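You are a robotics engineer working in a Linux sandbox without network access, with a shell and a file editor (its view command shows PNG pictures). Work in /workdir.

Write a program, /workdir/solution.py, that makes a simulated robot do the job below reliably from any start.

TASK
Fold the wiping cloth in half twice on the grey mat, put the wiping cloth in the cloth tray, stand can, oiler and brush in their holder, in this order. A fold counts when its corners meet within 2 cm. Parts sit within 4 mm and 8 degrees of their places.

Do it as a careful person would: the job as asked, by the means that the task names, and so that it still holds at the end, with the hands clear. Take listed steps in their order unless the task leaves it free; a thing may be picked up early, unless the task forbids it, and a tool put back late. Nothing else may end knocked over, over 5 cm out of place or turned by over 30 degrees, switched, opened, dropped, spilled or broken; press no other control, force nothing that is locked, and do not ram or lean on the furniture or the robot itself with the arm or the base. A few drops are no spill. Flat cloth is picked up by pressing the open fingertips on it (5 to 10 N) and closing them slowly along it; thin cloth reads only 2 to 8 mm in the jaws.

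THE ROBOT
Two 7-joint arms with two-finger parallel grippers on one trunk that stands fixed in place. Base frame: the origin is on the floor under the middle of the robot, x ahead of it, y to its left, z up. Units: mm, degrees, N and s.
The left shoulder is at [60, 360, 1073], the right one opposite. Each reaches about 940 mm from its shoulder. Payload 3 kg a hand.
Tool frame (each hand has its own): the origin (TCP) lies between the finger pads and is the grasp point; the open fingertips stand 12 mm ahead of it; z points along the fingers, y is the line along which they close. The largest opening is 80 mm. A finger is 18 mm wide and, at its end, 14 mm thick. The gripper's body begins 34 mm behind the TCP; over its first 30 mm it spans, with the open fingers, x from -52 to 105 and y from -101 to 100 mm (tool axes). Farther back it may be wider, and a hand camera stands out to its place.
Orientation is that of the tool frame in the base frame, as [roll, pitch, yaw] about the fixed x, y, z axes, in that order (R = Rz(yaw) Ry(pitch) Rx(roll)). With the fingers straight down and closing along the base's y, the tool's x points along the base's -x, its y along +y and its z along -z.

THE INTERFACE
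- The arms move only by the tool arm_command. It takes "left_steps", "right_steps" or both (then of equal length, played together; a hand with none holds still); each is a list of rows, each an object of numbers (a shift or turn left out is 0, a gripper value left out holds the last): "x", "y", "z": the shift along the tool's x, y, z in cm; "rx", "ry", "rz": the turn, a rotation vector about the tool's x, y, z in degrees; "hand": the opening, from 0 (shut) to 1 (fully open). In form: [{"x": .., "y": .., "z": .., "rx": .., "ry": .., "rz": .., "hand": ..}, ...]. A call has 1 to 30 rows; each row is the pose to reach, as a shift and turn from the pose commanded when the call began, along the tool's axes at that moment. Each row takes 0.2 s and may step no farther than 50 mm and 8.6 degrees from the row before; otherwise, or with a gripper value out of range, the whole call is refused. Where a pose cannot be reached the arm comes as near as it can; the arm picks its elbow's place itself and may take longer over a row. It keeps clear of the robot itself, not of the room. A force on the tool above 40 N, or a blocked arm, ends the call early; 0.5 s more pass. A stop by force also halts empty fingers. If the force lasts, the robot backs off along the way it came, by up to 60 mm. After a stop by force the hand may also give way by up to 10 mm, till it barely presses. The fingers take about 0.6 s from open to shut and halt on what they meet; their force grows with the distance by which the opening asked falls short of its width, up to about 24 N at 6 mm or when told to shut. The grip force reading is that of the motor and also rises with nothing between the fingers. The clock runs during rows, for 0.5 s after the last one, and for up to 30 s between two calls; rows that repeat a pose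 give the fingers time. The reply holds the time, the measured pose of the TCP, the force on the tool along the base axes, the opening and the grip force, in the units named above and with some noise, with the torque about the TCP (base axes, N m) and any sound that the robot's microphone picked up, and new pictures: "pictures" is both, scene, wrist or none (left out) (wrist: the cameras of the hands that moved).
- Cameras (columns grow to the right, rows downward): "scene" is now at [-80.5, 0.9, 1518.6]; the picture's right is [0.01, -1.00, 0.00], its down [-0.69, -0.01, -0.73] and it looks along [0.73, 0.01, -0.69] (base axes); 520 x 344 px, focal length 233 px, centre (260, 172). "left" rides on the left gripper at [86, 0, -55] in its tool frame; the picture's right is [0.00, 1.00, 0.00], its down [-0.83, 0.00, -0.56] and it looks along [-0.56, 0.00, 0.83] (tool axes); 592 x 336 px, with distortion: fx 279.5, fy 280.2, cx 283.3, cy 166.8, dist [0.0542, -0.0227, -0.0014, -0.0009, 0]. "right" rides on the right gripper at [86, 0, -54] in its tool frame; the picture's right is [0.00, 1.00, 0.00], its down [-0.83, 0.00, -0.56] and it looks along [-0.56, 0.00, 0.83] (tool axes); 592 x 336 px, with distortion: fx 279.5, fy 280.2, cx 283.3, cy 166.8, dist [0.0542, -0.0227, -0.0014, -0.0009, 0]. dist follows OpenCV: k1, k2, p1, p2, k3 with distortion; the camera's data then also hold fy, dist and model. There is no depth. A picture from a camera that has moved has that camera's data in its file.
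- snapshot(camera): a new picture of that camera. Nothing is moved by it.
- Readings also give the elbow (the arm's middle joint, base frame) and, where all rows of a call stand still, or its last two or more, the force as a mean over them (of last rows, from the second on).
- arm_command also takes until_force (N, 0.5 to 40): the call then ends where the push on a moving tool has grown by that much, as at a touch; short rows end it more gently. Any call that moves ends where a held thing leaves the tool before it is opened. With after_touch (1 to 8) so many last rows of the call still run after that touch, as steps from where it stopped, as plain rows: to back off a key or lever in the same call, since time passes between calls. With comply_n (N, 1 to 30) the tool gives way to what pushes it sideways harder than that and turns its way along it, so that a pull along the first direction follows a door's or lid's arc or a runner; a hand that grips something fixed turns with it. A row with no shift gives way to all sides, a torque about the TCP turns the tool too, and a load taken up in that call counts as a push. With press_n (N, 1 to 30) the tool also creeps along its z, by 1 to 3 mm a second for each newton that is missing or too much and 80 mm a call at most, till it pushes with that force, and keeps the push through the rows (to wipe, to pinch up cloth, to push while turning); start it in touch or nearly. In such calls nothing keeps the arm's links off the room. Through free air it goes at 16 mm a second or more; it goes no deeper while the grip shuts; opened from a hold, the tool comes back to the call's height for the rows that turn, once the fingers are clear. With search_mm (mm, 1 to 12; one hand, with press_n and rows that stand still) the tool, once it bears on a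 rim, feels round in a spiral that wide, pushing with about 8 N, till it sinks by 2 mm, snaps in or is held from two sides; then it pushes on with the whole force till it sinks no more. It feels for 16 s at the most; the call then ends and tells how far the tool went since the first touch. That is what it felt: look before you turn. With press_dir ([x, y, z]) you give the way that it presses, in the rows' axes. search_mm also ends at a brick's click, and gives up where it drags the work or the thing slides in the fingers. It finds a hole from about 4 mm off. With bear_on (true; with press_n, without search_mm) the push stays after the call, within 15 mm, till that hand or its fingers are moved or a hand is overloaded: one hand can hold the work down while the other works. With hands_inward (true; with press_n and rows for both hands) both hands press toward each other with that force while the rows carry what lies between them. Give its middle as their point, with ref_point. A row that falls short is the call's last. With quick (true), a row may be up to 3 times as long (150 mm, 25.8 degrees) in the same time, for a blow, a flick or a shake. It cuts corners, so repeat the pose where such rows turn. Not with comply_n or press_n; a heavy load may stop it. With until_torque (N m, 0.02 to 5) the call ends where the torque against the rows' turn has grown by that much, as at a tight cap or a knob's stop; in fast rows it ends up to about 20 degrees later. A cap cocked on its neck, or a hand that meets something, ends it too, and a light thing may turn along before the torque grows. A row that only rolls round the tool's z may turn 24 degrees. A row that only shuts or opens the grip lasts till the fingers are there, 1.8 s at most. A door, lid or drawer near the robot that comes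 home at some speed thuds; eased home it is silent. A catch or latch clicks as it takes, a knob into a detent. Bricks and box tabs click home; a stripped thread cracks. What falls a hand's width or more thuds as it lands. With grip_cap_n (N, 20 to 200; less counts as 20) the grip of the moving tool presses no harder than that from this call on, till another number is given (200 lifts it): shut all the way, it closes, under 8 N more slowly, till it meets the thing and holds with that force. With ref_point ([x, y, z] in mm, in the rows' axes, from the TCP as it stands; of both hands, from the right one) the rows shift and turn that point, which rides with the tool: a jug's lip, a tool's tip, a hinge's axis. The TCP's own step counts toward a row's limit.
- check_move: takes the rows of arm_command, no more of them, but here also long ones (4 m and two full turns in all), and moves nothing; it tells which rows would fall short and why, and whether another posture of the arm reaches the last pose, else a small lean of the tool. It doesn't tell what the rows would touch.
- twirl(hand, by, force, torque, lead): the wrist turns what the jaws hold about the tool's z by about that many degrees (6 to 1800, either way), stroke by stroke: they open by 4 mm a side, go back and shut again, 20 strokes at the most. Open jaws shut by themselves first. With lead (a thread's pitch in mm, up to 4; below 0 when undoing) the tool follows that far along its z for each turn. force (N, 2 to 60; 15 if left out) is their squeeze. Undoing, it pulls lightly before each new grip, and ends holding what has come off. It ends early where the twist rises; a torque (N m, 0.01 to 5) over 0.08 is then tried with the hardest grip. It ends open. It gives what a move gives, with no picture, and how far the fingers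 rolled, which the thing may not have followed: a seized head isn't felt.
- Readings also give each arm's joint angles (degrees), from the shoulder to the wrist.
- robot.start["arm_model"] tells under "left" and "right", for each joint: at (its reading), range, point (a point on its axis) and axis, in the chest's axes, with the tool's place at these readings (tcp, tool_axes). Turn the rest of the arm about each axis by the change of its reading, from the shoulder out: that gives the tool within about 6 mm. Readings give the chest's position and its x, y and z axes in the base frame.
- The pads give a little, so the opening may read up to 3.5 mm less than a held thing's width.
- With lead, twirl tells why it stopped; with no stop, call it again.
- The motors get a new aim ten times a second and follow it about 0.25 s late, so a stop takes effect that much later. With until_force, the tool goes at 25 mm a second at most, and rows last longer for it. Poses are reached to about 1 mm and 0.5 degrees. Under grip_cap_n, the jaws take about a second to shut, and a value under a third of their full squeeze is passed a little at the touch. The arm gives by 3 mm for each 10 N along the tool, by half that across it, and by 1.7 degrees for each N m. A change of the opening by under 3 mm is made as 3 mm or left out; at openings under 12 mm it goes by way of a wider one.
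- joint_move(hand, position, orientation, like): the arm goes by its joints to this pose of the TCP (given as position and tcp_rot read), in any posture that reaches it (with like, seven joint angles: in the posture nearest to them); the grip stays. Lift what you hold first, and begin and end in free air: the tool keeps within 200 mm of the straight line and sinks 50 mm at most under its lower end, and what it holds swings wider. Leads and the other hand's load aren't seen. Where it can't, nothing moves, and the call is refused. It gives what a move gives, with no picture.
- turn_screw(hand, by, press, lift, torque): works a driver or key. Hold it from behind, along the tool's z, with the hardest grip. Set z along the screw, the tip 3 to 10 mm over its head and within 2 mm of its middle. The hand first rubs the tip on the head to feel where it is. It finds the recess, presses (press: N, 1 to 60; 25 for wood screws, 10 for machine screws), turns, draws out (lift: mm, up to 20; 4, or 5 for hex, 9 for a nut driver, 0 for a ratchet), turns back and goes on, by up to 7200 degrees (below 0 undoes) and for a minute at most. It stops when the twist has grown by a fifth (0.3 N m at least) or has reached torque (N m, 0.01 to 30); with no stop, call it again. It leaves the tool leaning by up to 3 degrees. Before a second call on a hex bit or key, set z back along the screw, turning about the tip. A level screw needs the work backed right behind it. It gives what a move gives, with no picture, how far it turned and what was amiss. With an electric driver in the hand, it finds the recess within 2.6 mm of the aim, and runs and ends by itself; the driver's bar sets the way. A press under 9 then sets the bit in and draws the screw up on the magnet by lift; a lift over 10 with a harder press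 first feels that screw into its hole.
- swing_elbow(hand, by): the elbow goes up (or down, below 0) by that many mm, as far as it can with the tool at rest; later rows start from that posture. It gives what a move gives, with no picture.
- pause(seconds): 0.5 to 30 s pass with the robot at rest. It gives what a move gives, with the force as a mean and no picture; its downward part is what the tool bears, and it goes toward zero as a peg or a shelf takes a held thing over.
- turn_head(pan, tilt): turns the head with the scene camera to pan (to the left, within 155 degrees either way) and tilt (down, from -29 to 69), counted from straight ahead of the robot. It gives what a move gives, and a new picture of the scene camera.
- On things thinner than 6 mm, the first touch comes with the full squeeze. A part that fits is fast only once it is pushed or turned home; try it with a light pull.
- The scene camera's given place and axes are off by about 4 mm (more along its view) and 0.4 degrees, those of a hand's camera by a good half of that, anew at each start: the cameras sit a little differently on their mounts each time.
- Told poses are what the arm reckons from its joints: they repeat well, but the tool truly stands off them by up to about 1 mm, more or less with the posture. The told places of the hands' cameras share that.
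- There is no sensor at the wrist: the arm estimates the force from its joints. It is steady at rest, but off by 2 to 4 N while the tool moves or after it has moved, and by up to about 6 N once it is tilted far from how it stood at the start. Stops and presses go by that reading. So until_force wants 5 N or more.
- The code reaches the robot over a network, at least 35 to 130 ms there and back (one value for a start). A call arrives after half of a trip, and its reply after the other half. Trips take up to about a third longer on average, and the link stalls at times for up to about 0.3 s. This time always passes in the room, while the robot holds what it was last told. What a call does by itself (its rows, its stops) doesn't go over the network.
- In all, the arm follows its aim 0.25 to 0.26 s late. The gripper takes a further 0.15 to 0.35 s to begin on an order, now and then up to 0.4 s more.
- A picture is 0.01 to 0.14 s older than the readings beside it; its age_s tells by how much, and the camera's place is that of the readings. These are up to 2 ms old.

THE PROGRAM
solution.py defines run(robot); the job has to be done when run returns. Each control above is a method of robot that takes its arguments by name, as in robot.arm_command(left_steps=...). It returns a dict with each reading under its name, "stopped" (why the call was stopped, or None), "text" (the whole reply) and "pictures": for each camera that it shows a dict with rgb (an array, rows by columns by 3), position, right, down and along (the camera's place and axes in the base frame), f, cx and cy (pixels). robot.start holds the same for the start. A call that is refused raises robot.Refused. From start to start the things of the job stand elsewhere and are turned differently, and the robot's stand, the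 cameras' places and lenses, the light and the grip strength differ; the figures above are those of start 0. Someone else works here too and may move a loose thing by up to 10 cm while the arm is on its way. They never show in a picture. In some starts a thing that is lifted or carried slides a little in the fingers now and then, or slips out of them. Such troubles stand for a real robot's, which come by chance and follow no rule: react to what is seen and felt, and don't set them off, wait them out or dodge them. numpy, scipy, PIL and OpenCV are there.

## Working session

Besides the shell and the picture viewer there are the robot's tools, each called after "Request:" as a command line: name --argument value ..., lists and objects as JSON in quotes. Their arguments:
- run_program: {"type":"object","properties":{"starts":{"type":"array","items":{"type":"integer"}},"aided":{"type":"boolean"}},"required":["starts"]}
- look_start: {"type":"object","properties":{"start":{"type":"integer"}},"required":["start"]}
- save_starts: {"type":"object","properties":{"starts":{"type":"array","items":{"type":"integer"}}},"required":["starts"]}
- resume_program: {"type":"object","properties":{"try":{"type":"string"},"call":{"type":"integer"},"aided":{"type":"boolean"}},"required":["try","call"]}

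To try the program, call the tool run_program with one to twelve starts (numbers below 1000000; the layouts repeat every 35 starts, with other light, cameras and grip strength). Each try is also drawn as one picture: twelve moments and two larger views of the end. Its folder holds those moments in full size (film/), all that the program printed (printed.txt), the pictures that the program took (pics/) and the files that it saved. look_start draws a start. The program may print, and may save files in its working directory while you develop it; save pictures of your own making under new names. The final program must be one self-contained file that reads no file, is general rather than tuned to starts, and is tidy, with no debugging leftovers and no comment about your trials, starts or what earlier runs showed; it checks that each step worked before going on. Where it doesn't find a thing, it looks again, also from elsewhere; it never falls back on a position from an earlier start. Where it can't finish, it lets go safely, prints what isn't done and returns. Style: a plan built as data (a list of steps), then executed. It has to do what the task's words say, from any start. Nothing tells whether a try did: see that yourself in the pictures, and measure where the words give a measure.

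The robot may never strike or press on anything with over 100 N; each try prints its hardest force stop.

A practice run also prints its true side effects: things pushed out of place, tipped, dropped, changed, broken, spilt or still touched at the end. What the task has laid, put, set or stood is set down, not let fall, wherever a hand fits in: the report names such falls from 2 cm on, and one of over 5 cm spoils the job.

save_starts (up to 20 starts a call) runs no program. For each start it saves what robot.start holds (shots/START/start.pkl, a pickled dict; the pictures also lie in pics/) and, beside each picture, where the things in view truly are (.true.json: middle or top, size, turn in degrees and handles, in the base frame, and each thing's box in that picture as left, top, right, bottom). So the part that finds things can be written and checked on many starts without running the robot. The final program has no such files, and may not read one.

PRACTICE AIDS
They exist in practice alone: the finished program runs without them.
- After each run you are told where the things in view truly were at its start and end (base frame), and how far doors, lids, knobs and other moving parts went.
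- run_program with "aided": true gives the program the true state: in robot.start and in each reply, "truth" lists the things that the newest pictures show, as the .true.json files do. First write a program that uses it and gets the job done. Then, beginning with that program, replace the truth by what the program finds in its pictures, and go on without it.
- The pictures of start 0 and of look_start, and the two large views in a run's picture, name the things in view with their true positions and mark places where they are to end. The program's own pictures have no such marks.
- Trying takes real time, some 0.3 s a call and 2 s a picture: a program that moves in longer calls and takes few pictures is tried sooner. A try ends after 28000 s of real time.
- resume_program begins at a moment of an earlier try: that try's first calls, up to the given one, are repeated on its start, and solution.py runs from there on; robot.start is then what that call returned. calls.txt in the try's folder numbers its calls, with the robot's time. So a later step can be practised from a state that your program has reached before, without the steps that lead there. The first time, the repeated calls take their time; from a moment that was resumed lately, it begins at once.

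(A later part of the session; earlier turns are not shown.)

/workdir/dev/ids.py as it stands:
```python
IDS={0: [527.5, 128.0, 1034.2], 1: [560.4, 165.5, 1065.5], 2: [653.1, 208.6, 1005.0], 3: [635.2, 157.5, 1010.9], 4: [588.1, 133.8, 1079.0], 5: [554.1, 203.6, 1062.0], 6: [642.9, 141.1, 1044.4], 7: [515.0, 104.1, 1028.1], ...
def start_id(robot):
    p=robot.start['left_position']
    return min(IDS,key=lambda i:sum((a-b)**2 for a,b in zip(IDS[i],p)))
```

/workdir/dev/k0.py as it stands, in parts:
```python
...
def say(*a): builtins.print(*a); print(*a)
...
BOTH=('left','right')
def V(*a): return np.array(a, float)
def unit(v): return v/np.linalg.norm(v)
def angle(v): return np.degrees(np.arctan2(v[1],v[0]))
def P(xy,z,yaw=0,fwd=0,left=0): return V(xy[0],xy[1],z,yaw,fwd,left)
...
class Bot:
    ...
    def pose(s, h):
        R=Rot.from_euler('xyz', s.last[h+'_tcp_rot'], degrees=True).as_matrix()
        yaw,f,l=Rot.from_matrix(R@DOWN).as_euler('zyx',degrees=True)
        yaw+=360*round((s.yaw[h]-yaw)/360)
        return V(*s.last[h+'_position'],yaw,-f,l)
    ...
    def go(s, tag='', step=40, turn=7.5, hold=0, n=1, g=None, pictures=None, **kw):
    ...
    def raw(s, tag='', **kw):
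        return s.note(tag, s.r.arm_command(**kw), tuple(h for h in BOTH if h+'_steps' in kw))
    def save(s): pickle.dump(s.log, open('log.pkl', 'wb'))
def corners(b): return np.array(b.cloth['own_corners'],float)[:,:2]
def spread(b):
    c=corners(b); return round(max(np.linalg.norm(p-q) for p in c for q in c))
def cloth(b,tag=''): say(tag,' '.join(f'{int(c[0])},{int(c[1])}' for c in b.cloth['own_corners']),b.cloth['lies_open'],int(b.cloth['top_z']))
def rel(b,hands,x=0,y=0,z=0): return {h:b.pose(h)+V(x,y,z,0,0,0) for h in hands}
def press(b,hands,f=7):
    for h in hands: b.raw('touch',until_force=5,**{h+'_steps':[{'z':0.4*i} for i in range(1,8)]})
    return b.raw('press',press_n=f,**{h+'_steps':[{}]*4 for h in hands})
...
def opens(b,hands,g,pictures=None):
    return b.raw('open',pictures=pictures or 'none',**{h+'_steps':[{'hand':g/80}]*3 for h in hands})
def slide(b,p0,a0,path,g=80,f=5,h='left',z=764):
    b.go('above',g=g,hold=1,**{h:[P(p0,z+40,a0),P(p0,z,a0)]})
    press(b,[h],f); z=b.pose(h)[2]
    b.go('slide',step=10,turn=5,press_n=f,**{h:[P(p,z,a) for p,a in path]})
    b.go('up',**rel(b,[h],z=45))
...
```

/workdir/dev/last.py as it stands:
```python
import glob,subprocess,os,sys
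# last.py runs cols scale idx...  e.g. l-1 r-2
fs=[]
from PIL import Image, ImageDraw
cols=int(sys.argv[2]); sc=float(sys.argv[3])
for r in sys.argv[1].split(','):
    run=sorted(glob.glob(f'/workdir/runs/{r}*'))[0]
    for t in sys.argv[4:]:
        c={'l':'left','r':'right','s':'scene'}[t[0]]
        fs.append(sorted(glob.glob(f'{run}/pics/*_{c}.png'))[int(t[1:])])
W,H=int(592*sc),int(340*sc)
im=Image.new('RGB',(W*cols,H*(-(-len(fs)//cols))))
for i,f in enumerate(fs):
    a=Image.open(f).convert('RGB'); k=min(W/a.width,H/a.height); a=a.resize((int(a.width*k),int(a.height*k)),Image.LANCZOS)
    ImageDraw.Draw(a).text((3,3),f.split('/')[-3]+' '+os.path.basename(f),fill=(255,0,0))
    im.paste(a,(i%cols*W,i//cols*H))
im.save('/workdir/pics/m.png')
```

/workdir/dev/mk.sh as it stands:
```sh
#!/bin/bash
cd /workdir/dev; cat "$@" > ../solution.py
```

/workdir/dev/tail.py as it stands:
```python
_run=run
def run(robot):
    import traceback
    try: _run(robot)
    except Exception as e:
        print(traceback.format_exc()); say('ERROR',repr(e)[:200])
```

```bash
cd /workdir; ls runs/011_start4/pics/*.png | xargs -n1 basename | tr '\n' ' '; sed -n '/\[26\]/,$p' runs/011_start4/log.txt | cut -c1-250 | sed -n 1,16p; grep -h -A1 "STOP" runs/011_start[56]/log.txt | head; grep -h "blocked" runs/011_start5/log.txt | cut -c1-500; python3 dev/last.py 011_start4 3 0.9 l2 l4 r2 l5 r3 l6 r5 r6 r7 r8
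```

```text
000_left.png 000_right.png 000_scene.png 007_left.png 021_left.png 021_right.png 029_left.png 039_left.png 039_right.png 040_left.png 040_right.png 044_left.png 044_right.png 057_right.png 059_right.png 060_right.png 063_right.png [26] touch t=62.0 stop=stopped in row 4 (right hand): the force on the tool changed by as much as was asked; the commanded pose now lies on the row's line, as far along as the tool got | r [710.8  77.5 755.4  88.7   0.    5.9] F[0.3, -1.2, 1.1] o=50.
[27] press t=63.4 stop=None | l [715.2 187.5 755.5 -90.9   0.1  -6.3] F[-0.7, 2.0, 9.6] o=49.9 g=0.4 | r [711.2  77.7 754.9  88.7   0.1   5.9] F[-3.7, -2.6, 9.9] o=50.2 g=0.0
[28] pinch t=88.1 stop=stopped in row 21 (right hand): the held thing left the tool; the commanded pose is now the measured one | l [715.6 186.6 755.9 -91.    0.1  -6.1] F[0.5, 1.6, 1.5] o=6.5 g=4.9 | r [712.1  78.2 755.3  88.7   0.2   6.1] F[-0.6, -
STOP 28 pinch stopped in row 21 (right hand): the held thing left the tool
[29] lift t=89.7 stop=None | l [716.  186.7 824.6 -90.9   0.1  -6.1] F[0.2, -0.1, -0.5] o=6.5 g=5.3 | r [712.4  77.8 824.1  88.7   0.2   6.1] F[0.1, -0.8, 0.0] o=6.8 g=2.0
[30] lift t=93.0 stop=None | l [789.1 183.5 904.4 -90.   19.8  -6. ] F[0.5, -0.1, 1.7] o=6.5 g=5.2 | r [789.7  77.2 904.4  89.8  20.    5.8] F[-1.1, 2.3, 0.3] o=6.8 g=1.5
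      cloth [[802, 206, 756], [804, 204, 756], [813, 210, 763], [800, 199, 756]] [798.0, 137.0, 828.0] 0.07 908.0
open [6.5, 6.8] 6.5 6.8
[31] lay t=98.0 stop=None | l [600.8 184.2 764.7 -90.2  10.3  -6. ] F[2.2, -0.2, 0.6] o=6.5 g=5.3 | r [600.1  75.5 765.1  90.2   9.9   6. ] F[-1.3, 0.1, 0.4] o=6.8 g=1.4
      cloth [[736, 205, 743], [738, 204, 744], [740, 205, 746], [729, 203, 741]] [665.0, 135.0, 745.0] 0.25 767.0
[32] open t=99.7 stop=None | l [600.9 184.3 764.7 -90.2  10.3  -6. ] F[2.1, 0.0, 0.5] o=30.4 g=0.1 | r [600.2  75.5 765.1  90.2   9.9   6. ] F[-1.3, 0.1, 0.4] o=29.9 g=0.1
[33] up t=101.5 stop=None | l [592.8 184.4 823.8 -90.2  10.3  -6. ] F[-0.7, 0.3, 0.6] o=30.4 g=0.2 | r [592.3  75.7 825.8  90.2   9.9   6. ] F[-0.6, 0.2, -0.1] o=29.9 g=0.0
[34] view t=105.2 stop=None | l [581.  159.1 901.2   0.2  -0.2   0.1] F[0.3, 1.6, -0.4] o=79.6 g=0.1 | r [ 559.8 -120.1  949.5   90.1    0.1    0.2] F[-0.4, -1.1, 0.4] o=80.1 g=0.1
      cloth [[736, 205, 743], [739, 204, 744], [740, 205, 746], [729, 202, 741]] [664.0, 135.0, 744.0] 0.26 757.0
fold2 [11] 736,205 739,204 740,205 729,202 0.26 757
[35] above t=107.1 stop=None | l [662.3 130.7 767.5   0.1   0.2  -0.2] F[0.8, 0.8, 0.5] o=59.5 g=0.0
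STOP 29 lift stopped in row 5 (left hand): the arm was blocked (arm near 
[30] lift t=90.4 stop=None | l [789.8 184.1 892.8 -90.   19.8  -5.9] F[0.1, 0.2, -2.5] o=4.1 g=10.7 | r [789.9  76.2 892.5  90.   20.    5.7] F[-2.2, 0.2, 1.8] o=3.4 g=29.8
--
STOP 28 pinch stopped in row 22 (left hand): the held thing left the tool;
[29] lift t=73.7 stop=stopped in row 3 (left hand): the arm was blocked (arm near the other arm); the commanded pose is now the measured one | l [713.2 182.6 765.  -91.7   0.4  -5.8] F[-0.9, 0.2, 2.1] o=16.5 g=0.0 | r [711.5  79.3 764.7  88.3   0.3   6.2] F[-1.5, -0.9, 1.3] o=13.8 g=0.1
--
STOP 29 lift stopped in row 3 (left hand): the arm was blocked (arm near 
[30] lift t=77.7 stop=None | l [789.7 181.6 887.5 -90.2  19.6  -5.9] F[-0.8, -0.5, 0.2] o=15.6 g=0.1 | r [789.6  78.3 885.8  90.1  19.5   5.7] F[-1.9, 0.7, 0.6] o=13.8 g=0.1
[29] lift t=86.8 stop=stopped in row 5 (left hand): the arm was blocked (arm near the other arm); the commanded pose is now the measured one | l [712.1 185.9 796.  -91.2   0.2  -5.9] F[2.0, -0.8, -1.8] o=4.1 g=10.5 | r [709.4  77.5 795.9  88.7   0.1   6.1] F[-1.3, 0.2, 1.2] o=3.4 g=30.3
STOP 29 lift stopped in row 5 (left hand): the arm was blocked (arm near 
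```

View /workdir/pics/m.png

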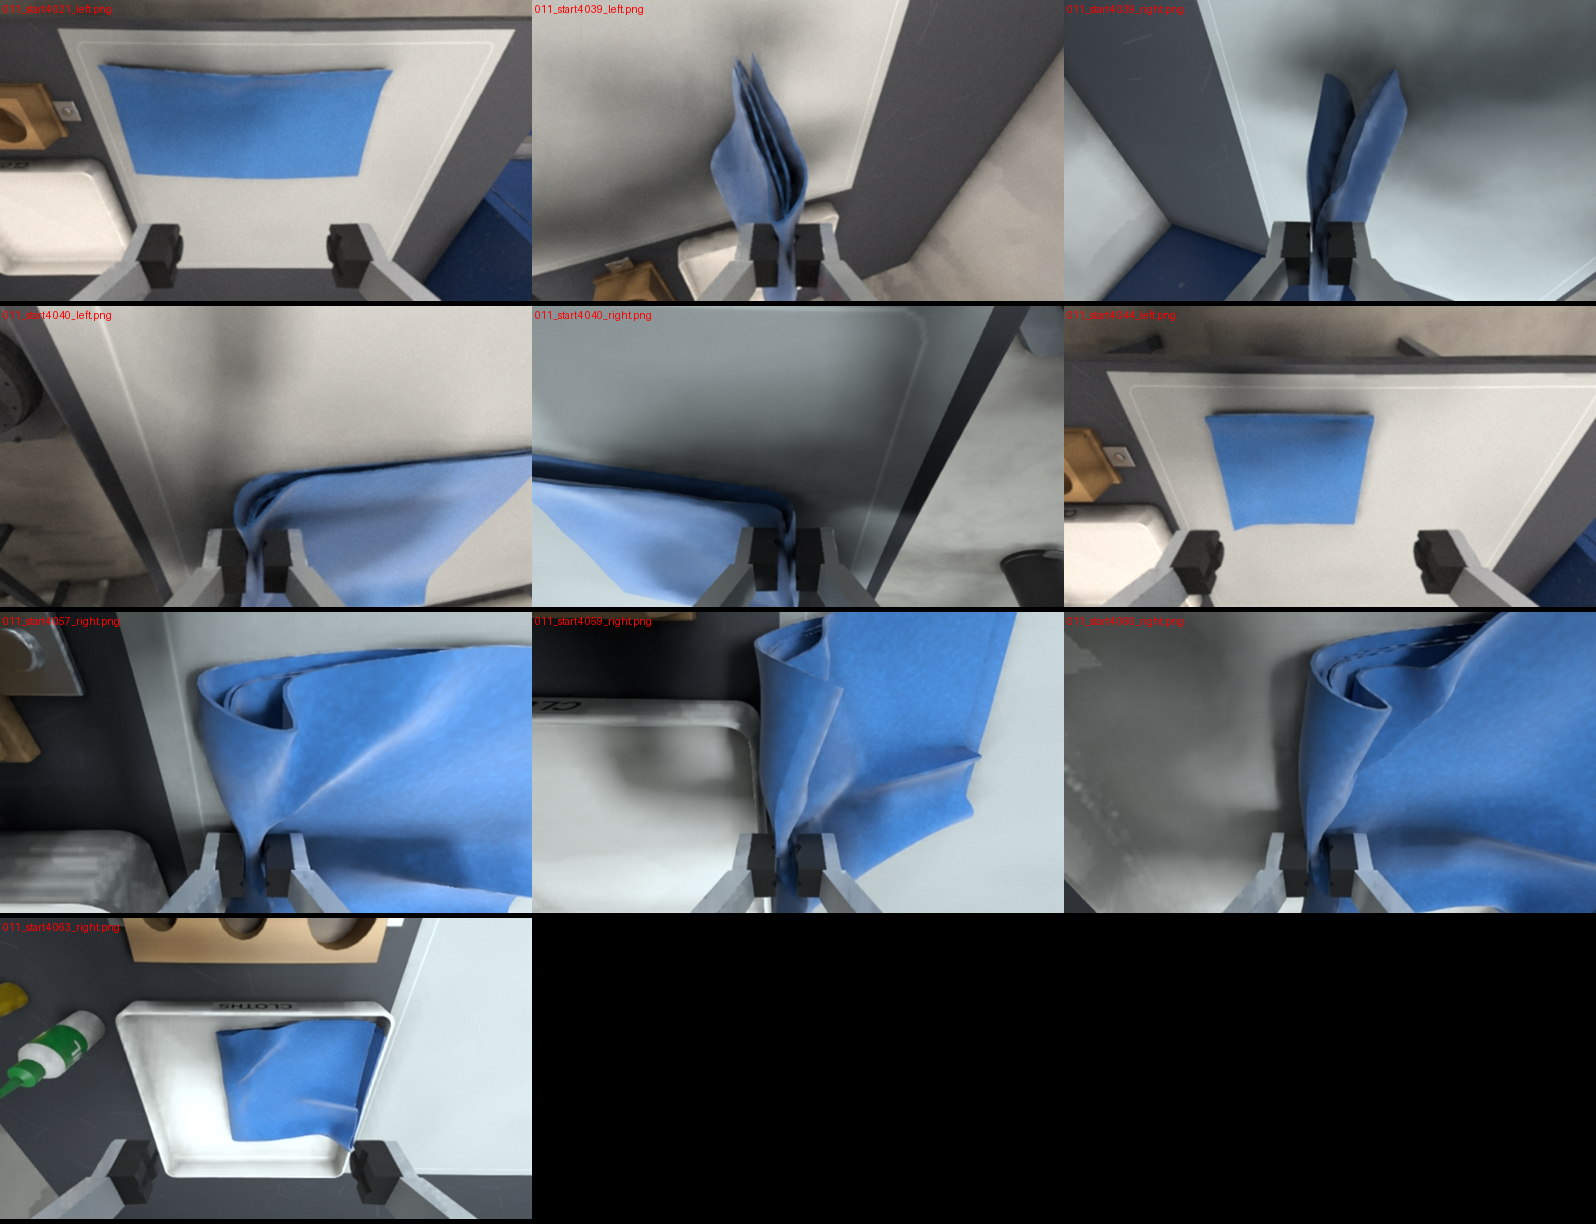

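```bash
cd /workdir; for k in 1 4 6; do grep -E "^\[(10|11|12|13|14|15)\]" runs/011_start$k/log.txt | cut -c1-200; done; python3 dev/last.py 011_start1,011_start6,011_start2 3 0.9 l1 l2 r1
```

```text
[10] press t=18.6 stop=None | l [707.4 300.  754.2 -88.3   0.2   0.2] F[-2.0, -1.8, 7.5] o=40.1 g=0.1 | r [713.7  34.5 754.1  91.6   0.2  -0.1] F[0.3, 1.9, 6.0] o=40.1 g=0.0
[11] pinch t=25.4 stop=None | l [707.3 299.8 754.2 -88.3   0.1   0. ] F[-1.7, -3.2, 6.8] o=2.7 g=15.4 | r [713.8  34.8 754.1  91.6   0.4   0. ] F[-1.1, 1.0, 6.8] o=2.4 g=23.9
[12] lift t=27.1 stop=None | l [706.1 300.5 819.4 -88.3  -0.1  -0. ] F[-1.3, -0.3, -0.4] o=2.7 g=15.1 | r [713.4  34.7 819.2  91.6   0.2  -0.2] F[0.0, 0.3, -1.0] o=2.4 g=24.3
[13] lift t=30.4 stop=None | l [770.4 290.8 906.8 -90.   20.2   0.4] F[-0.7, -0.2, -0.2] o=2.7 g=15.0 | r [770.1  27.2 906.3  90.   20.1   0.2] F[-0.9, 0.8, -1.0] o=2.4 g=23.9
[14] lay t=35.0 stop=None | l [600.2 292.2 765.2 -89.9  10.1   0. ] F[0.8, -1.5, 0.2] o=2.7 g=15.5 | r [600.   27.9 765.6  89.8  10.   -0.2] F[-0.1, 0.8, -1.4] o=2.4 g=24.0
[15] open t=36.7 stop=None | l [600.2 292.  765.1 -89.9  10.1   0. ] F[0.7, -2.2, 0.1] o=29.6 g=0.1 | r [600.   28.  765.5  89.8  10.   -0.2] F[-0.4, 0.8, -1.3] o=30.6 g=0.0
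[10] press t=18.5 stop=None | l [706.7 299.5 753.7 -88.   -0.   -0. ] F[-2.3, 0.4, 6.9] o=40.0 g=0.0 | r [717.2  34.6 754.4  92.    0.1  -0.1] F[-1.5, -1.4, 6.7] o=40.0 g=0.4
[11] pinch t=23.5 stop=None | l [707.3 299.  753.6 -88.   -0.2  -0.2] F[-0.2, 1.8, 6.9] o=2.3 g=42.9 | r [717.8  34.8 754.1  92.    0.3  -0.1] F[-0.2, -0.6, 7.5] o=2.3 g=43.4
[12] lift t=25.1 stop=None | l [705.8 299.8 819.  -88.   -0.5  -0.2] F[-0.1, 1.8, -0.7] o=2.3 g=43.0 | r [716.9  33.7 819.3  92.    0.1  -0.2] F[-1.3, -2.2, -1.4] o=2.3 g=42.8
[13] lift t=28.4 stop=None | l [769.1 290.5 907.  -89.9  20.3   0.1] F[0.3, -0.1, 0.9] o=2.3 g=42.7 | r [769.7  28.5 906.6  90.   20.1  -0. ] F[-2.3, 1.0, 0.1] o=2.3 g=43.1
[14] lay t=33.0 stop=None | l [601.  292.  764.7 -90.   10.1   0.1] F[0.3, 0.6, 0.8] o=2.3 g=42.9 | r [600.1  28.3 765.5  90.   10.1  -0. ] F[-0.9, 0.6, -0.6] o=2.1 g=42.5
[15] open t=34.7 stop=None | l [600.9 292.2 764.5 -90.   10.1   0.1] F[0.6, 0.9, 1.4] o=30.4 g=0.0 | r [599.9  28.7 765.6  90.   10.   -0. ] F[-1.3, 1.4, -0.6] o=30.2 g=0.2
[10] press t=18.1 stop=None | l [705.8 300.4 753.6 -88.1  -0.   -0. ] F[-0.6, -0.1, 5.7] o=40.0 g=0.0 | r [715.8  34.9 754.5  92.1   0.2   0. ] F[-1.6, -2.1, 6.2] o=40.0 g=0.1
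[11] pinch t=24.1 stop=None | l [706.2 299.9 753.5 -88.    0.2   0. ] F[-1.3, 0.4, 7.2] o=2.3 g=39.9 | r [716.1  34.8 754.5  92.1   0.2   0.1] F[0.7, -1.3, 5.7] o=2.3 g=40.0
[12] lift t=25.8 stop=None | l [704.9 300.7 818.6 -88.    0.1   0. ] F[-0.2, 0.8, -0.8] o=2.3 g=39.9 | r [715.1  34.6 821.5  92.1  -0.    0.1] F[-1.0, 0.4, -0.7] o=2.3 g=39.8
[13] lift t=29.0 stop=None | l [770.7 291.6 906.3 -90.   19.9   0.1] F[0.1, -0.6, -0.2] o=2.3 g=39.3 | r [770.1  28.2 906.1  90.   20.2  -0.3] F[1.2, 1.0, 0.7] o=2.3 g=39.7
[14] lay t=33.6 stop=None | l [599.7 292.5 765.2 -89.9   0.   -0.1] F[-0.4, 0.0, 0.5] o=2.3 g=39.6 | r [600.1  27.8 765.   89.9   0.    0.2] F[-0.9, -0.8, 2.0] o=2.3 g=39.6
[15] open t=35.1 stop=None | l [599.8 292.5 765.3 -89.9  -0.1  -0.1] F[-0.4, -0.2, 0.5] o=30.3 g=0.1 | r [600.   28.  765.1  89.9   0.    0.2] F[-0.8, -0.5, 1.8] o=30.3 g=0.0
```

View /workdir/pics/m.png

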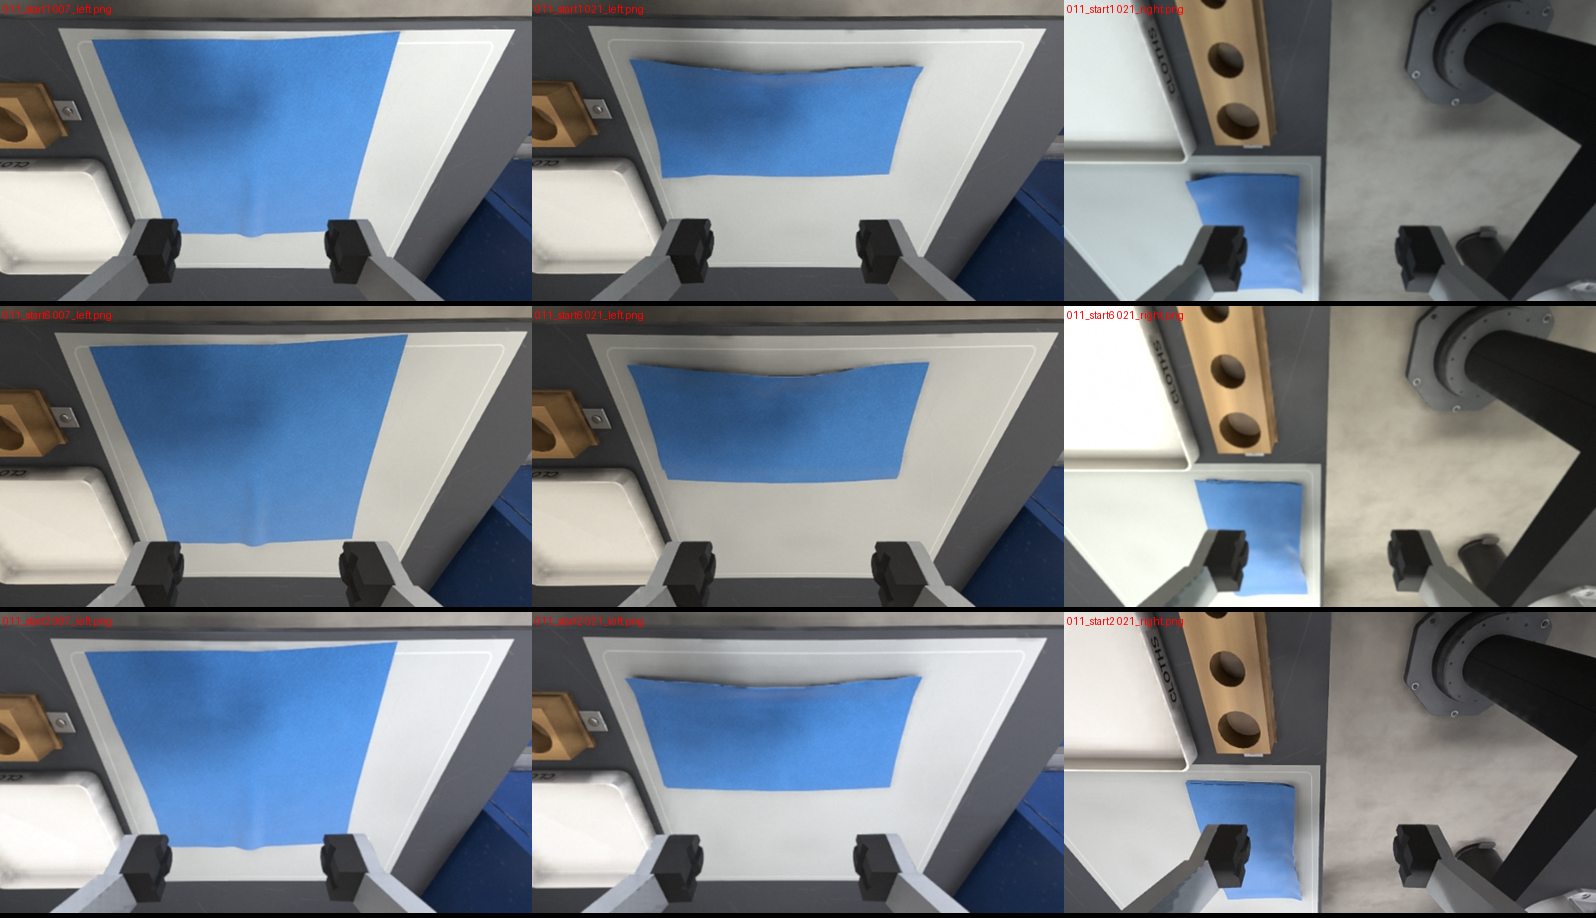

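```bash
cd /workdir/dev; cat > k1.py <<'E'
def shut(b,hands,g0,g1,f=7,pictures=None):
    n=int((g0-g1)/3.6)
    rows=[{'hand': float(g)/80} for g in np.linspace(g0,g1,n+1)[1:]]
    r=b.raw('pinch',press_n=f,pictures=pictures or 'none',**{h+'_steps':rows+rows[-1:]*2 for h in hands})
    return ' '.join(f"{r[h+'_opening']}/{r[h+'_grasp_force']:.0f}" for h in hands)
def spine(b,pl,pr,ang,g,g1,f,lean,yc,x1,pull=0,pics=None):
    u=unit(pl-pr); off=12*np.sin(np.radians(lean)); pl=pl+off*u; pr=pr-off*u
    b.go('above',g=g,hold=1,left=[P(pl+u*d,z,ang-90,0,-lean) for d,z in((30,850),(0,790),(0,763))],right=[P(pr-u*d,z,ang+90,0,lean) for d,z in((30,850),(0,790),(0,763))])
    press(b,BOTH,f); o=shut(b,BOTH,g,g1,f)
    W=np.linalg.norm((b.pose('left')-b.pose('right'))[:2])+pull
    def both(*pts): return dict(left=[P((x,yc+W/2),z,-90,0,-lean) for x,z in pts],right=[P((x,yc-W/2),z,90,0,lean) for x,z in pts])
    b.go('lift',step=15,**rel(b,BOTH,z=70))
    xm=b.pose('left')[0]
    r=b.go('lift',step=20,hold=2,pictures=pics,**both((xm,925),(515,925),(515,815))); say('open',o,'>',r['left_opening'],r['right_opening'])
    b.go('lay',step=12,pictures=pics,**both((580,790),(x1-50,772),(x1,765)))
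    opens(b,BOTH,30)
    b.go('up',step=15,**rel(b,BOTH,x=5,z=60))
def first(b,g1=3,pull=1):
    A,B,C,D=corners(b); u=unit(A-B); v=V(u[1],-u[0])
    slide(b,(A+B)/2+50*v,angle(v),[((615,160),0)])
    b.go('view',left=P((600,170),950),g=60,pictures='wrist')
    A,B,C,D=corners(b); u=unit(A+D-B-C); v=V(u[1],-u[0]); ang=angle(v)
    spine(b,(A+D)/2-14*u,(B+C)/2+14*u,ang,40,g1,7,0,160,725,pull)
    b.go('view',left=P((600,170),950),right=P((560,-120),950,90),g=60,pictures='wrist'); cloth(b,'fold1')
    A,B,C,D=corners(b); u=unit(A+D-B-C); v=V(u[1],-u[0]); ang=angle(v)
    slide(b,(A+B+C+D)/4+v*74,ang,[((700,160),-15),((711,150),-75),((711,120),-90)])
    b.go('view',left=P((711,230),900,-90),g=60,pictures='wrist')
def second(b,g=50,g1=6,f=10,lean=9,iso=18,iss=18,bias=0,pull=0):
    A,B,C,D=corners(b); v=unit(A+D-B-C); u=V(-v[1],v[0]); ang=angle(v)
    p=(A+B+C+D)/4+v*bias
    spine(b,p-iso*u,p-(147-iss)*u,ang,g,g1,f,lean,115,718,pull,pics='wrist')
    b.go('view',left=P((580,140),900),right=P((560,-120),950,90),g=80,pictures='wrist'); cloth(b,f'fold2 [{spread(b)}]')
def carry(b,g=50,g1=7,out=12,zc=805):
    R=['right']; c=corners(b).mean(0)+V(73,-73)
    slide(b,c,0,[((705,100),-30),((735,85),-90)],g=60,z=768); c=V(735,85)
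    b.go('away',left=P((560,380),950),g=80)
    p=c-V(0,73-g/2+out)
    b.go('above',right=[P(p,850),P(p,768)],g=g,hold=1); press(b,R,6); o=shut(b,R,g,g1,6,'wrist'); say('grab',o,spread(b))
    b.go('drag',right=[P(p+V(5,-5),790),P(p+V(25,-25),zc),P((792,-60),zc),P((810,-110),790),P((812,-145),770)],step=10,pictures='wrist'); say('down',spread(b))
    opens(b,R,35); b.go('up',step=15,**rel(b,R,y=0,z=50),pictures='wrist')
    c=V(*b.cloth['centre'][:2]); t=V(815,-135)
    slide(b,c,0,[(t,0)],g=60,h='right',z=772)
    b.go('view',right=P((720,-135),900,0),g=80,pictures='wrist'); cloth(b,f'tray [{spread(b)}]')
E
cat > e8.py <<'E'
def run(robot):
    b = Bot(robot); k=start_id(robot)
    v={0:((3,1),(50,6,10,9,18,18,0,0),(50,7,12,805)),
       1:((3,2),(50,6.5,10,9,18,18,0,1),(50,8,12,805)),
       2:((2.5,1),(50,5.5,10,9,18,18,0,0),(44,6,12,795)),
       3:((0,1),(44,6,10,9,18,18,0,0),(44,7,16,805)),
       4:((3,0),(60,6,10,9,18,18,0,0),(40,6,14,795)),
       5:((3,3),(50,6,8,9,15,18,0,1),(50,6,20,805)),
       6:((2.5,2),(50,6,10,12,20,20,0,0),(60,7,20,795)),
       7:((0,2),(56,5,10,9,16,16,0,1),(50,0,16,805))}[k]
    say(v)
    first(b,*v[0]); second(b,*v[1]); carry(b,*v[2])
    b.save()
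E
./mk.sh k0.py k1.py ids.py e8.py tail.py; python3 mock.py 0 | cut -c1-150 | head -30
```

```text
((3, 1), (50, 6, 10, 9, 18, 18, 0, 0), (50, 7, 12, 805))
  REACH 7 right [778.  70. 763.] 28 3 [ 31.  58.  -0.  73.   0.  48. -65.]
  REACH 9 right [778.  70. 751.] 116 13 [ 31.  96.  -2.   6.   2.  74. -65.]
  REACH 10 right [778.  70. 751.] 105 2 [ 34.  78.  -9.  38.   9.  64. -68.]
  REACH 11 right [778.  70. 751.] 40 4 [ 33.  96. -28.   8.  29.  73. -66.]
  REACH 12 right [778.  70. 821.] 103 8 [  38.   99. -122.   16.  124.   90.  -70.]
  REACH 13 right [761.  46. 890.] 2 0 [  39.   99. -144.   25.  144.  101.  -68.]
open 4.5/0 4.5/0 > 4.5 4.5
fold1 604,327 633,33 926,79 899,343 0.95 765
  REACH 24 right [896. 209. 763.] 825 87 [-164.   99.  -33.  163. -164.   57.  119.]
  REACH 26 right [896. 210. 751.] 779 77 [-164.   99.  -34.  164. -164.   97.  119.]
  REACH 27 right [896. 210. 751.] 854 79 [-164.   99.  -31.  174. -164.  103.  119.]
  REACH 28 right [896. 210. 751.] 781 82 [-164.   99.  -36.  157. -164.   58.  119.]
  REACH 29 right [896. 210. 821.] 808 87 [-164.   99.  -38.  165. -164.   58.  119.]
  REACH 30 right [686.  57. 925.] 66 32 [-158.  -52. -164.   63. -164.  -33.  112.]
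  REACH 31 right [515.  57. 815.] 69 17 [-152.  -49. -164.   84. -164.  -33.  116.]
open 6.0/0 6.0/0 > 6.0 6.0
  REACH 32 right [718.  57. 765.] 86 29 [-158.  -71. -164.   49. -164.  -33.  108.]
  REACH 33 right [718.  57. 765.] 86 29 [-158.  -71. -164.   49. -164.  -33.  108.]
  REACH 34 right [723.  57. 825.] 81 31 [-158.  -65. -164.   53. -164.  -33.  109.]
  REACH 35 right [ 560. -120.  950.] 115 25 [-164.  -26. -164.  103. -164.  -33.  105.]
fold2 [408] 604,327 633,33 926,79 899,343 0.95 765
  REACH 36 left [838. 122. 768.] 17 1 [17. 86.  0. 21. -0. 72. 17.]
  REACH 37 left [838. 122. 756.] 20 1 [17. 87.  0. 22. -0. 71. 17.]
  REACH 38 left [838. 122. 756.] 20 1 [17. 87.  0. 22. -0. 71. 17.]
  REACH 39 left [735.  85. 756.] 44 5 [ 25.  99. -89.   6.  90.  86. -70.]
  REACH 40 left [735.  85. 801.] 47 6 [ 24.  95. -90.   6.  90.  91. -69.]
  REACH 41 left [560. 380. 950.] 199 27 [ -6.  79. -89.   6.  90. 127.  -4.]
  REACH 42 right [695.  -8. 873.] 183 40 [-164.  -40. -164.  102. -121.  -15.  119.]
grab 7.0/0 408
```

Request:
run_program --starts '[0,1,2,3,4,5,6,7]' --aided true

```text
start 0: the program ran to its end; ended at 128 s after 53 calls; force stops 0; side effects: none; picture: runs/012_start0/film.png
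truly, at the start (base frame, mm): wiping cloth middle [765.0, 195.0, 742.0], its own corners [[604.0, 327.0, 741.0], [633.0, 33.0, 741.0], [926.0, 79.0, 741.0], [899.0, 343.0, 741.0]], 95% lying open; grey mat top [760.0, 200.0, 740.0], turned -90.0 degrees; cloth tray top [818.0, -135.0, 744.0], turned -90.0 degrees; cleaner can middle [654.0, -308.0, 802.0], turned -65.0 degrees; oiler middle [858.0, -324.0, 792.0], turned -79.0 degrees; dusting brush middle [785.0, -331.0, 799.0], turned -78.0 degrees
truly, at the end (base frame, mm): wiping cloth middle [812.0, -129.0, 746.0], its own corners [[895.0, -75.0, 741.0], [881.0, -63.0, 745.0], [875.0, -51.0, 742.0], [882.0, -56.0, 741.0]], 25% lying open; grey mat top [760.0, 200.0, 740.0], turned -90.0 degrees; cloth tray top [884.0, -290.0, 744.0], turned -82.0 degrees; cleaner can middle [654.0, -308.0, 802.0], turned -65.0 degrees; oiler middle [886.0, -415.0, 792.0], turned -150.0 degrees; dusting brush middle [814.0, -422.0, 799.0], turned -163.0 degrees; cloth tray middle [884.0, -290.0, 755.0], turned -82.0 degrees
((3, 1), (50, 6, 10, 9, 18, 18, 0, 0), (50, 7, 12, 805))
STOP 11 pinch stopped in row 10 (right hand): the held thing left the tool
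open 3.6/1 3.2/1 > 3.2 3.2
fold1 592,308 593,9 595,11 595,310 0.51 747
STOP 28 pinch stopped in row 12 (right hand): the held thing left the tool
open 5.6/1 5.2/6 > 5.2 6.0
fold2 [34] 607,205 584,189 580,185 585,191 0.27 768
grab 9.2/9 34
STOP 45 drag stopped in row 4 (right hand): the held thing left the tool;
down 33
tray [31] 895,-75 881,-63 875,-51 882,-56 0.25 783

start 1: the program ran to its end; ended at 128 s after 53 calls; force stops 0; side effects: ck tray was pushed out of place; picture: runs/012_start1/film.png
truly, at the start (base frame, mm): wiping cloth middle [765.0, 195.0, 742.0], its own corners [[604.0, 327.0, 741.0], [633.0, 33.0, 741.0], [926.0, 79.0, 741.0], [899.0, 343.0, 741.0]], 95% lying open; grey mat top [760.0, 200.0, 740.0], turned -90.0 degrees; cloth tray top [818.0, -135.0, 744.0], turned -90.0 degrees; cleaner can middle [628.0, -323.0, 802.0], turned -94.0 degrees; oiler middle [731.0, -333.0, 792.0], turned -125.0 degrees; dusting brush middle [849.0, -315.0, 799.0], turned -89.0 degrees; cloth tray middle [818.0, -135.0, 755.0], turned -90.0 degrees
truly, at the end (base frame, mm): wiping cloth middle [774.0, 44.0, 747.0], its own corners [[856.0, 121.0, 741.0], [866.0, 45.0, 741.0], [752.0, 165.0, 750.0], [747.0, 173.0, 741.0]], 36% lying open; grey mat top [760.0, 200.0, 740.0], turned -90.0 degrees; cloth tray top [874.0, -289.0, 744.0], turned -88.0 degrees; cleaner can middle [628.0, -323.0, 802.0], turned -94.0 degrees; oiler middle [730.0, -335.0, 792.0], turned -128.0 degrees; dusting brush middle [870.0, -409.0, 799.0], turned -169.0 degrees; cloth tray middle [874.0, -289.0, 755.0], turned -88.0 degrees
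((3, 2), (50, 6.5, 10, 9, 18, 18, 0, 1), (50, 8, 12, 805))
open 3.4/1 3.4/2 > 3.4 3.1
fold1 592,308 593,9 596,10 594,309 0.51 747
STOP 29 lift stopped in row 3 (left hand): the held thing left the tool; 
open 8.2/5 7.8/5 > 6.1 6.5
fold2 [123] 597,199 584,188 532,103 533,94 0.32 772
grab 10.5/8 123
STOP 45 drag stopped in row 3 (right hand): the held thing left the tool;
down 123
SHORT 48 above
tray [175] 856,121 866,45 752,165 747,173 0.36 775

start 2: the program ran to its end; ended at 121 s after 53 calls; force stops 0; side effects: ck tray was pushed out of place; picture: runs/012_start2/film.png
truly, at the start (base frame, mm): wiping cloth middle [765.0, 195.0, 742.0], its own corners [[604.0, 327.0, 741.0], [633.0, 33.0, 741.0], [926.0, 79.0, 741.0], [899.0, 343.0, 741.0]], 95% lying open; grey mat top [760.0, 200.0, 740.0], turned -90.0 degrees; cloth tray top [818.0, -135.0, 744.0], turned -90.0 degrees; cleaner can middle [600.0, -264.0, 802.0], turned -120.0 degrees; oiler middle [651.0, -328.0, 792.0], turned -87.0 degrees; dusting brush middle [716.0, -311.0, 799.0], turned -97.0 degrees; cloth tray middle [818.0, -135.0, 755.0], turned -90.0 degrees
truly, at the end (base frame, mm): wiping cloth middle [813.0, -129.0, 748.0], its own corners [[893.0, -70.0, 741.0], [877.0, -61.0, 745.0], [870.0, -47.0, 741.0], [875.0, -49.0, 741.0]], 23% lying open; grey mat top [760.0, 200.0, 740.0], turned -90.0 degrees; cloth tray top [885.0, -287.0, 744.0], turned -83.0 degrees; cleaner can middle [600.0, -264.0, 802.0], turned -120.0 degrees; oiler middle [651.0, -328.0, 792.0], turned -87.0 degrees; dusting brush middle [716.0, -311.0, 799.0], turned -97.0 degrees; cloth tray middle [885.0, -287.0, 755.0], turned -83.0 degrees
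((2.5, 1), (50, 5.5, 10, 9, 18, 18, 0, 0), (44, 6, 12, 795))
STOP 11 pinch stopped in row 12 (left hand): the held thing left the tool;
open 2.4/32 2.9/4 > 2.4 2.9
fold1 594,309 592,10 595,13 600,312 0.53 753
STOP 28 pinch stopped in row 13 (left hand): the held thing left the tool;
open 4.4/2 6.8/3 > 5.4 6.1
fold2 [33] 606,202 583,186 581,181 584,185 0.28 767
grab 7.8/13 33
STOP 45 drag stopped in row 3 (right hand): the held thing left the tool;
down 33
tray [33] 893,-70 877,-61 870,-47 875,-49 0.23 789

start 3: the program ran to its end; ended at 136 s after 53 calls; force stops 2, the hardest at 58 N; side effects: ck cloth on the floor; picture: runs/012_start3/film.png
truly, at the start (base frame, mm): wiping cloth middle [765.0, 195.0, 742.0], its own corners [[604.0, 327.0, 741.0], [633.0, 33.0, 741.0], [926.0, 79.0, 741.0], [899.0, 343.0, 741.0]], 95% lying open; grey mat top [760.0, 200.0, 740.0], turned -90.0 degrees; cloth tray top [818.0, -135.0, 744.0], turned -90.0 degrees; cleaner can middle [596.0, -336.0, 802.0], turned -70.0 degrees; oiler middle [828.0, -326.0, 792.0], turned -91.0 degrees; dusting brush middle [704.0, -327.0, 799.0], turned -98.0 degrees; cloth tray middle [818.0, -135.0, 755.0], turned -90.0 degrees
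truly, at the end (base frame, mm): wiping cloth middle [453.0, 110.0, 12.0], its own corners [[399.0, 91.0, 1.0], [350.0, 146.0, 10.0], [349.0, 108.0, 8.0], [401.0, 74.0, 1.0]], 29% lying open; grey mat top [760.0, 200.0, 740.0], turned -90.0 degrees; cloth tray top [818.0, -135.0, 744.0], turned -90.0 degrees; cleaner can middle [596.0, -336.0, 802.0], turned -70.0 degrees; oiler middle [828.0, -326.0, 792.0], turned -91.0 degrees; dusting brush middle [704.0, -327.0, 799.0], turned -98.0 degrees; cloth tray middle [818.0, -135.0, 755.0], turned -90.0 degrees
((0, 1), (44, 6, 10, 9, 18, 18, 0, 0), (44, 7, 16, 805))
open 2.7/14 2.7/11 > 2.5 2.7
fold1 594,308 594,9 597,11 598,310 0.52 750
STOP 28 pinch stopped in row 12 (left hand): the held thing left the tool;
open 6.8/0 6.0/0 > 6.0 5.5
fold2 [88] 399,91 350,146 349,108 401,74 0.29 48
STOP 38 slide stopped in row 12 (left hand): the force on the tool passed 
grab 6.8/0 88
down 88
STOP 51 slide stopped in row 14 (right hand): the force on the tool passed
tray [88] 399,91 350,146 349,108 401,74 0.29 48

start 4: the program ran to its end; ended at 125 s after 53 calls; force stops 0; side effects: none; picture: runs/012_start4/film.png
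truly, at the start (base frame, mm): wiping cloth middle [765.0, 195.0, 742.0], its own corners [[604.0, 327.0, 741.0], [633.0, 33.0, 741.0], [926.0, 79.0, 741.0], [899.0, 343.0, 741.0]], 95% lying open; grey mat top [760.0, 200.0, 740.0], turned -90.0 degrees; cloth tray top [818.0, -135.0, 744.0], turned -90.0 degrees; cleaner can middle [586.0, -308.0, 802.0], turned -89.0 degrees; oiler middle [734.0, -287.0, 792.0], turned -116.0 degrees; dusting brush middle [706.0, -337.0, 799.0], turned -56.0 degrees; cloth tray middle [818.0, -135.0, 755.0], turned -90.0 degrees
truly, at the end (base frame, mm): wiping cloth middle [810.0, -99.0, 751.0], its own corners [[872.0, -29.0, 771.0], [879.0, -61.0, 750.0], [867.0, -33.0, 769.0], [870.0, -29.0, 773.0]], 25% lying open; grey mat top [760.0, 200.0, 740.0], turned -90.0 degrees; cloth tray top [818.0, -135.0, 744.0], turned -90.0 degrees; cleaner can middle [586.0, -308.0, 802.0], turned -89.0 degrees; oiler middle [734.0, -287.0, 792.0], turned -116.0 degrees; dusting brush middle [706.0, -337.0, 799.0], turned -56.0 degrees; cloth tray middle [818.0, -135.0, 755.0], turned -90.0 degrees
((3, 0), (60, 6, 10, 9, 18, 18, 0, 0), (40, 6, 14, 795))
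open 3.1/2 3.1/2 > 3.1 3.1
fold1 593,309 592,10 594,12 596,310 0.51 748
open 9.1/22 6.0/1 > 8.6 6.0
fold2 [27] 618,202 595,191 594,189 607,194 0.26 763
STOP 44 pinch stopped in row 10 (right hand): the held thing left the tool
grab 6.5/0 26
down 13
tray [33] 872,-29 879,-61 867,-33 870,-29 0.25 776

start 5: the program ran to its end; ended at 121 s after 53 calls; force stops 0; side effects: ck tray was pushed out of place; ck tray is still touched; picture: runs/012_start5/film.png
truly, at the start (base frame, mm): wiping cloth middle [765.0, 195.0, 742.0], its own corners [[604.0, 327.0, 741.0], [633.0, 33.0, 741.0], [926.0, 79.0, 741.0], [899.0, 343.0, 741.0]], 95% lying open; grey mat top [760.0, 200.0, 740.0], turned -90.0 degrees; cloth tray top [818.0, -135.0, 744.0], turned -90.0 degrees; cleaner can middle [646.0, -328.0, 802.0], turned -85.0 degrees; oiler middle [732.0, -332.0, 792.0], turned -68.0 degrees; dusting brush middle [739.0, -285.0, 799.0], turned -76.0 degrees
truly, at the end (base frame, mm): wiping cloth middle [739.0, 77.0, 745.0], its own corners [[820.0, 133.0, 741.0], [806.0, 149.0, 744.0], [800.0, 157.0, 742.0], [803.0, 156.0, 741.0]], 27% lying open; grey mat top [760.0, 200.0, 740.0], turned -90.0 degrees; cloth tray top [839.0, -189.0, 744.0], turned -88.0 degrees; cloth tray middle [839.0, -189.0, 755.0], turned -88.0 degrees
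((3, 3), (50, 6, 8, 9, 15, 18, 0, 1), (50, 6, 20, 805))
open 3.4/1 3.6/3 > 3.4 3.2
fold1 593,309 593,10 595,12 595,311 0.52 747
STOP 28 pinch stopped in row 12 (left hand): the held thing left the tool;
open 4.8/1 4.9/1 > 6.2 5.9
fold2 [32] 602,203 582,190 577,183 578,186 0.28 768
grab 8.2/8 32
STOP 45 drag stopped in row 3 (right hand): the held thing left the tool;
down 31
SHORT 48 above
SHORT 51 slide
SHORT 52 up
SHORT 53 view
tray [31] 820,133 806,149 800,157 803,156 0.27 770

start 6: the program ran to its end; ended at 133 s after 53 calls; force stops 0; side effects: none; picture: runs/012_start6/film.png
truly, at the start (base frame, mm): wiping cloth middle [765.0, 195.0, 742.0], its own corners [[604.0, 327.0, 741.0], [633.0, 33.0, 741.0], [926.0, 79.0, 741.0], [899.0, 343.0, 741.0]], 95% lying open; grey mat top [760.0, 200.0, 740.0], turned -90.0 degrees; cloth tray top [818.0, -135.0, 744.0], turned -90.0 degrees; cleaner can middle [593.0, -320.0, 802.0], turned -77.0 degrees; oiler middle [790.0, -349.0, 792.0], turned -107.0 degrees; dusting brush middle [780.0, -280.0, 799.0], turned -112.0 degrees; cloth tray middle [818.0, -135.0, 755.0], turned -90.0 degrees
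truly, at the end (base frame, mm): wiping cloth middle [828.0, -62.0, 755.0], its own corners [[834.0, 54.0, 741.0], [849.0, -22.0, 784.0], [825.0, -10.0, 784.0], [819.0, 60.0, 743.0]], 32% lying open; grey mat top [760.0, 200.0, 740.0], turned -90.0 degrees; cloth tray top [818.0, -136.0, 744.0], turned -90.0 degrees; cleaner can middle [593.0, -320.0, 802.0], turned -77.0 degrees; oiler middle [790.0, -349.0, 792.0], turned -107.0 degrees; dusting brush middle [780.0, -280.0, 799.0], turned -112.0 degrees; cloth tray middle [818.0, -136.0, 755.0], turned -90.0 degrees
((2.5, 2), (50, 6, 10, 12, 20, 20, 0, 0), (60, 7, 20, 795))
STOP 11 pinch stopped in row 12 (left hand): the held thing left the tool;
open 3.1/2 12.3/0 > 3.0 2.3
fold1 594,309 594,10 599,10 596,309 0.53 753
open 5.9/0 6.5/3 > 5.9 6.5
fold2 [46] 546,109 549,135 535,108 533,92 0.29 770
STOP 44 pinch stopped in row 14 (right hand): the held thing left the tool
grab 6.2/0 34
down 87
SHORT 48 above
tray [87] 834,54 849,-22 825,-10 819,60 0.32 784

start 7: the program ran to its end; ended at 131 s after 53 calls; force stops 0; side effects: none; picture: runs/012_start7/film.png
truly, at the start (base frame, mm): wiping cloth middle [765.0, 195.0, 742.0], its own corners [[604.0, 327.0, 741.0], [633.0, 33.0, 741.0], [926.0, 79.0, 741.0], [899.0, 343.0, 741.0]], 95% lying open; grey mat top [760.0, 200.0, 740.0], turned -90.0 degrees; cloth tray top [818.0, -135.0, 744.0], turned -90.0 degrees; cleaner can middle [611.0, -287.0, 802.0], turned -114.0 degrees; oiler middle [692.0, -314.0, 792.0], turned -59.0 degrees; dusting brush middle [764.0, -346.0, 799.0], turned -54.0 degrees
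truly, at the end (base frame, mm): wiping cloth middle [811.0, -102.0, 749.0], its own corners [[873.0, -29.0, 759.0], [882.0, -53.0, 752.0], [871.0, -29.0, 770.0], [860.0, -29.0, 778.0]], 27% lying open; grey mat top [760.0, 200.0, 740.0], turned -90.0 degrees; cloth tray top [818.0, -135.0, 744.0], turned -90.0 degrees; cleaner can middle [611.0, -287.0, 802.0], turned -114.0 degrees; oiler middle [692.0, -314.0, 792.0], turned -59.0 degrees; dusting brush middle [764.0, -346.0, 799.0], turned -54.0 degrees; cloth tray middle [818.0, -135.0, 755.0], turned -90.0 degrees
((0, 2), (56, 5, 10, 9, 16, 16, 0, 1), (50, 0, 16, 805))
open 2.6/19 2.8/12 > 2.6 2.8
fold1 593,309 593,10 596,12 598,311 0.52 751
STOP 28 pinch stopped in row 16 (left hand): the held thing left the tool;
open 5.2/2 4.8/3 > 5.2 4.2
fold2 [21] 605,189 585,194 584,192 587,178 0.27 767
grab 11.0/23 21
down 14
tray [33] 873,-29 882,-53 871,-29 860,-29 0.27 778
```

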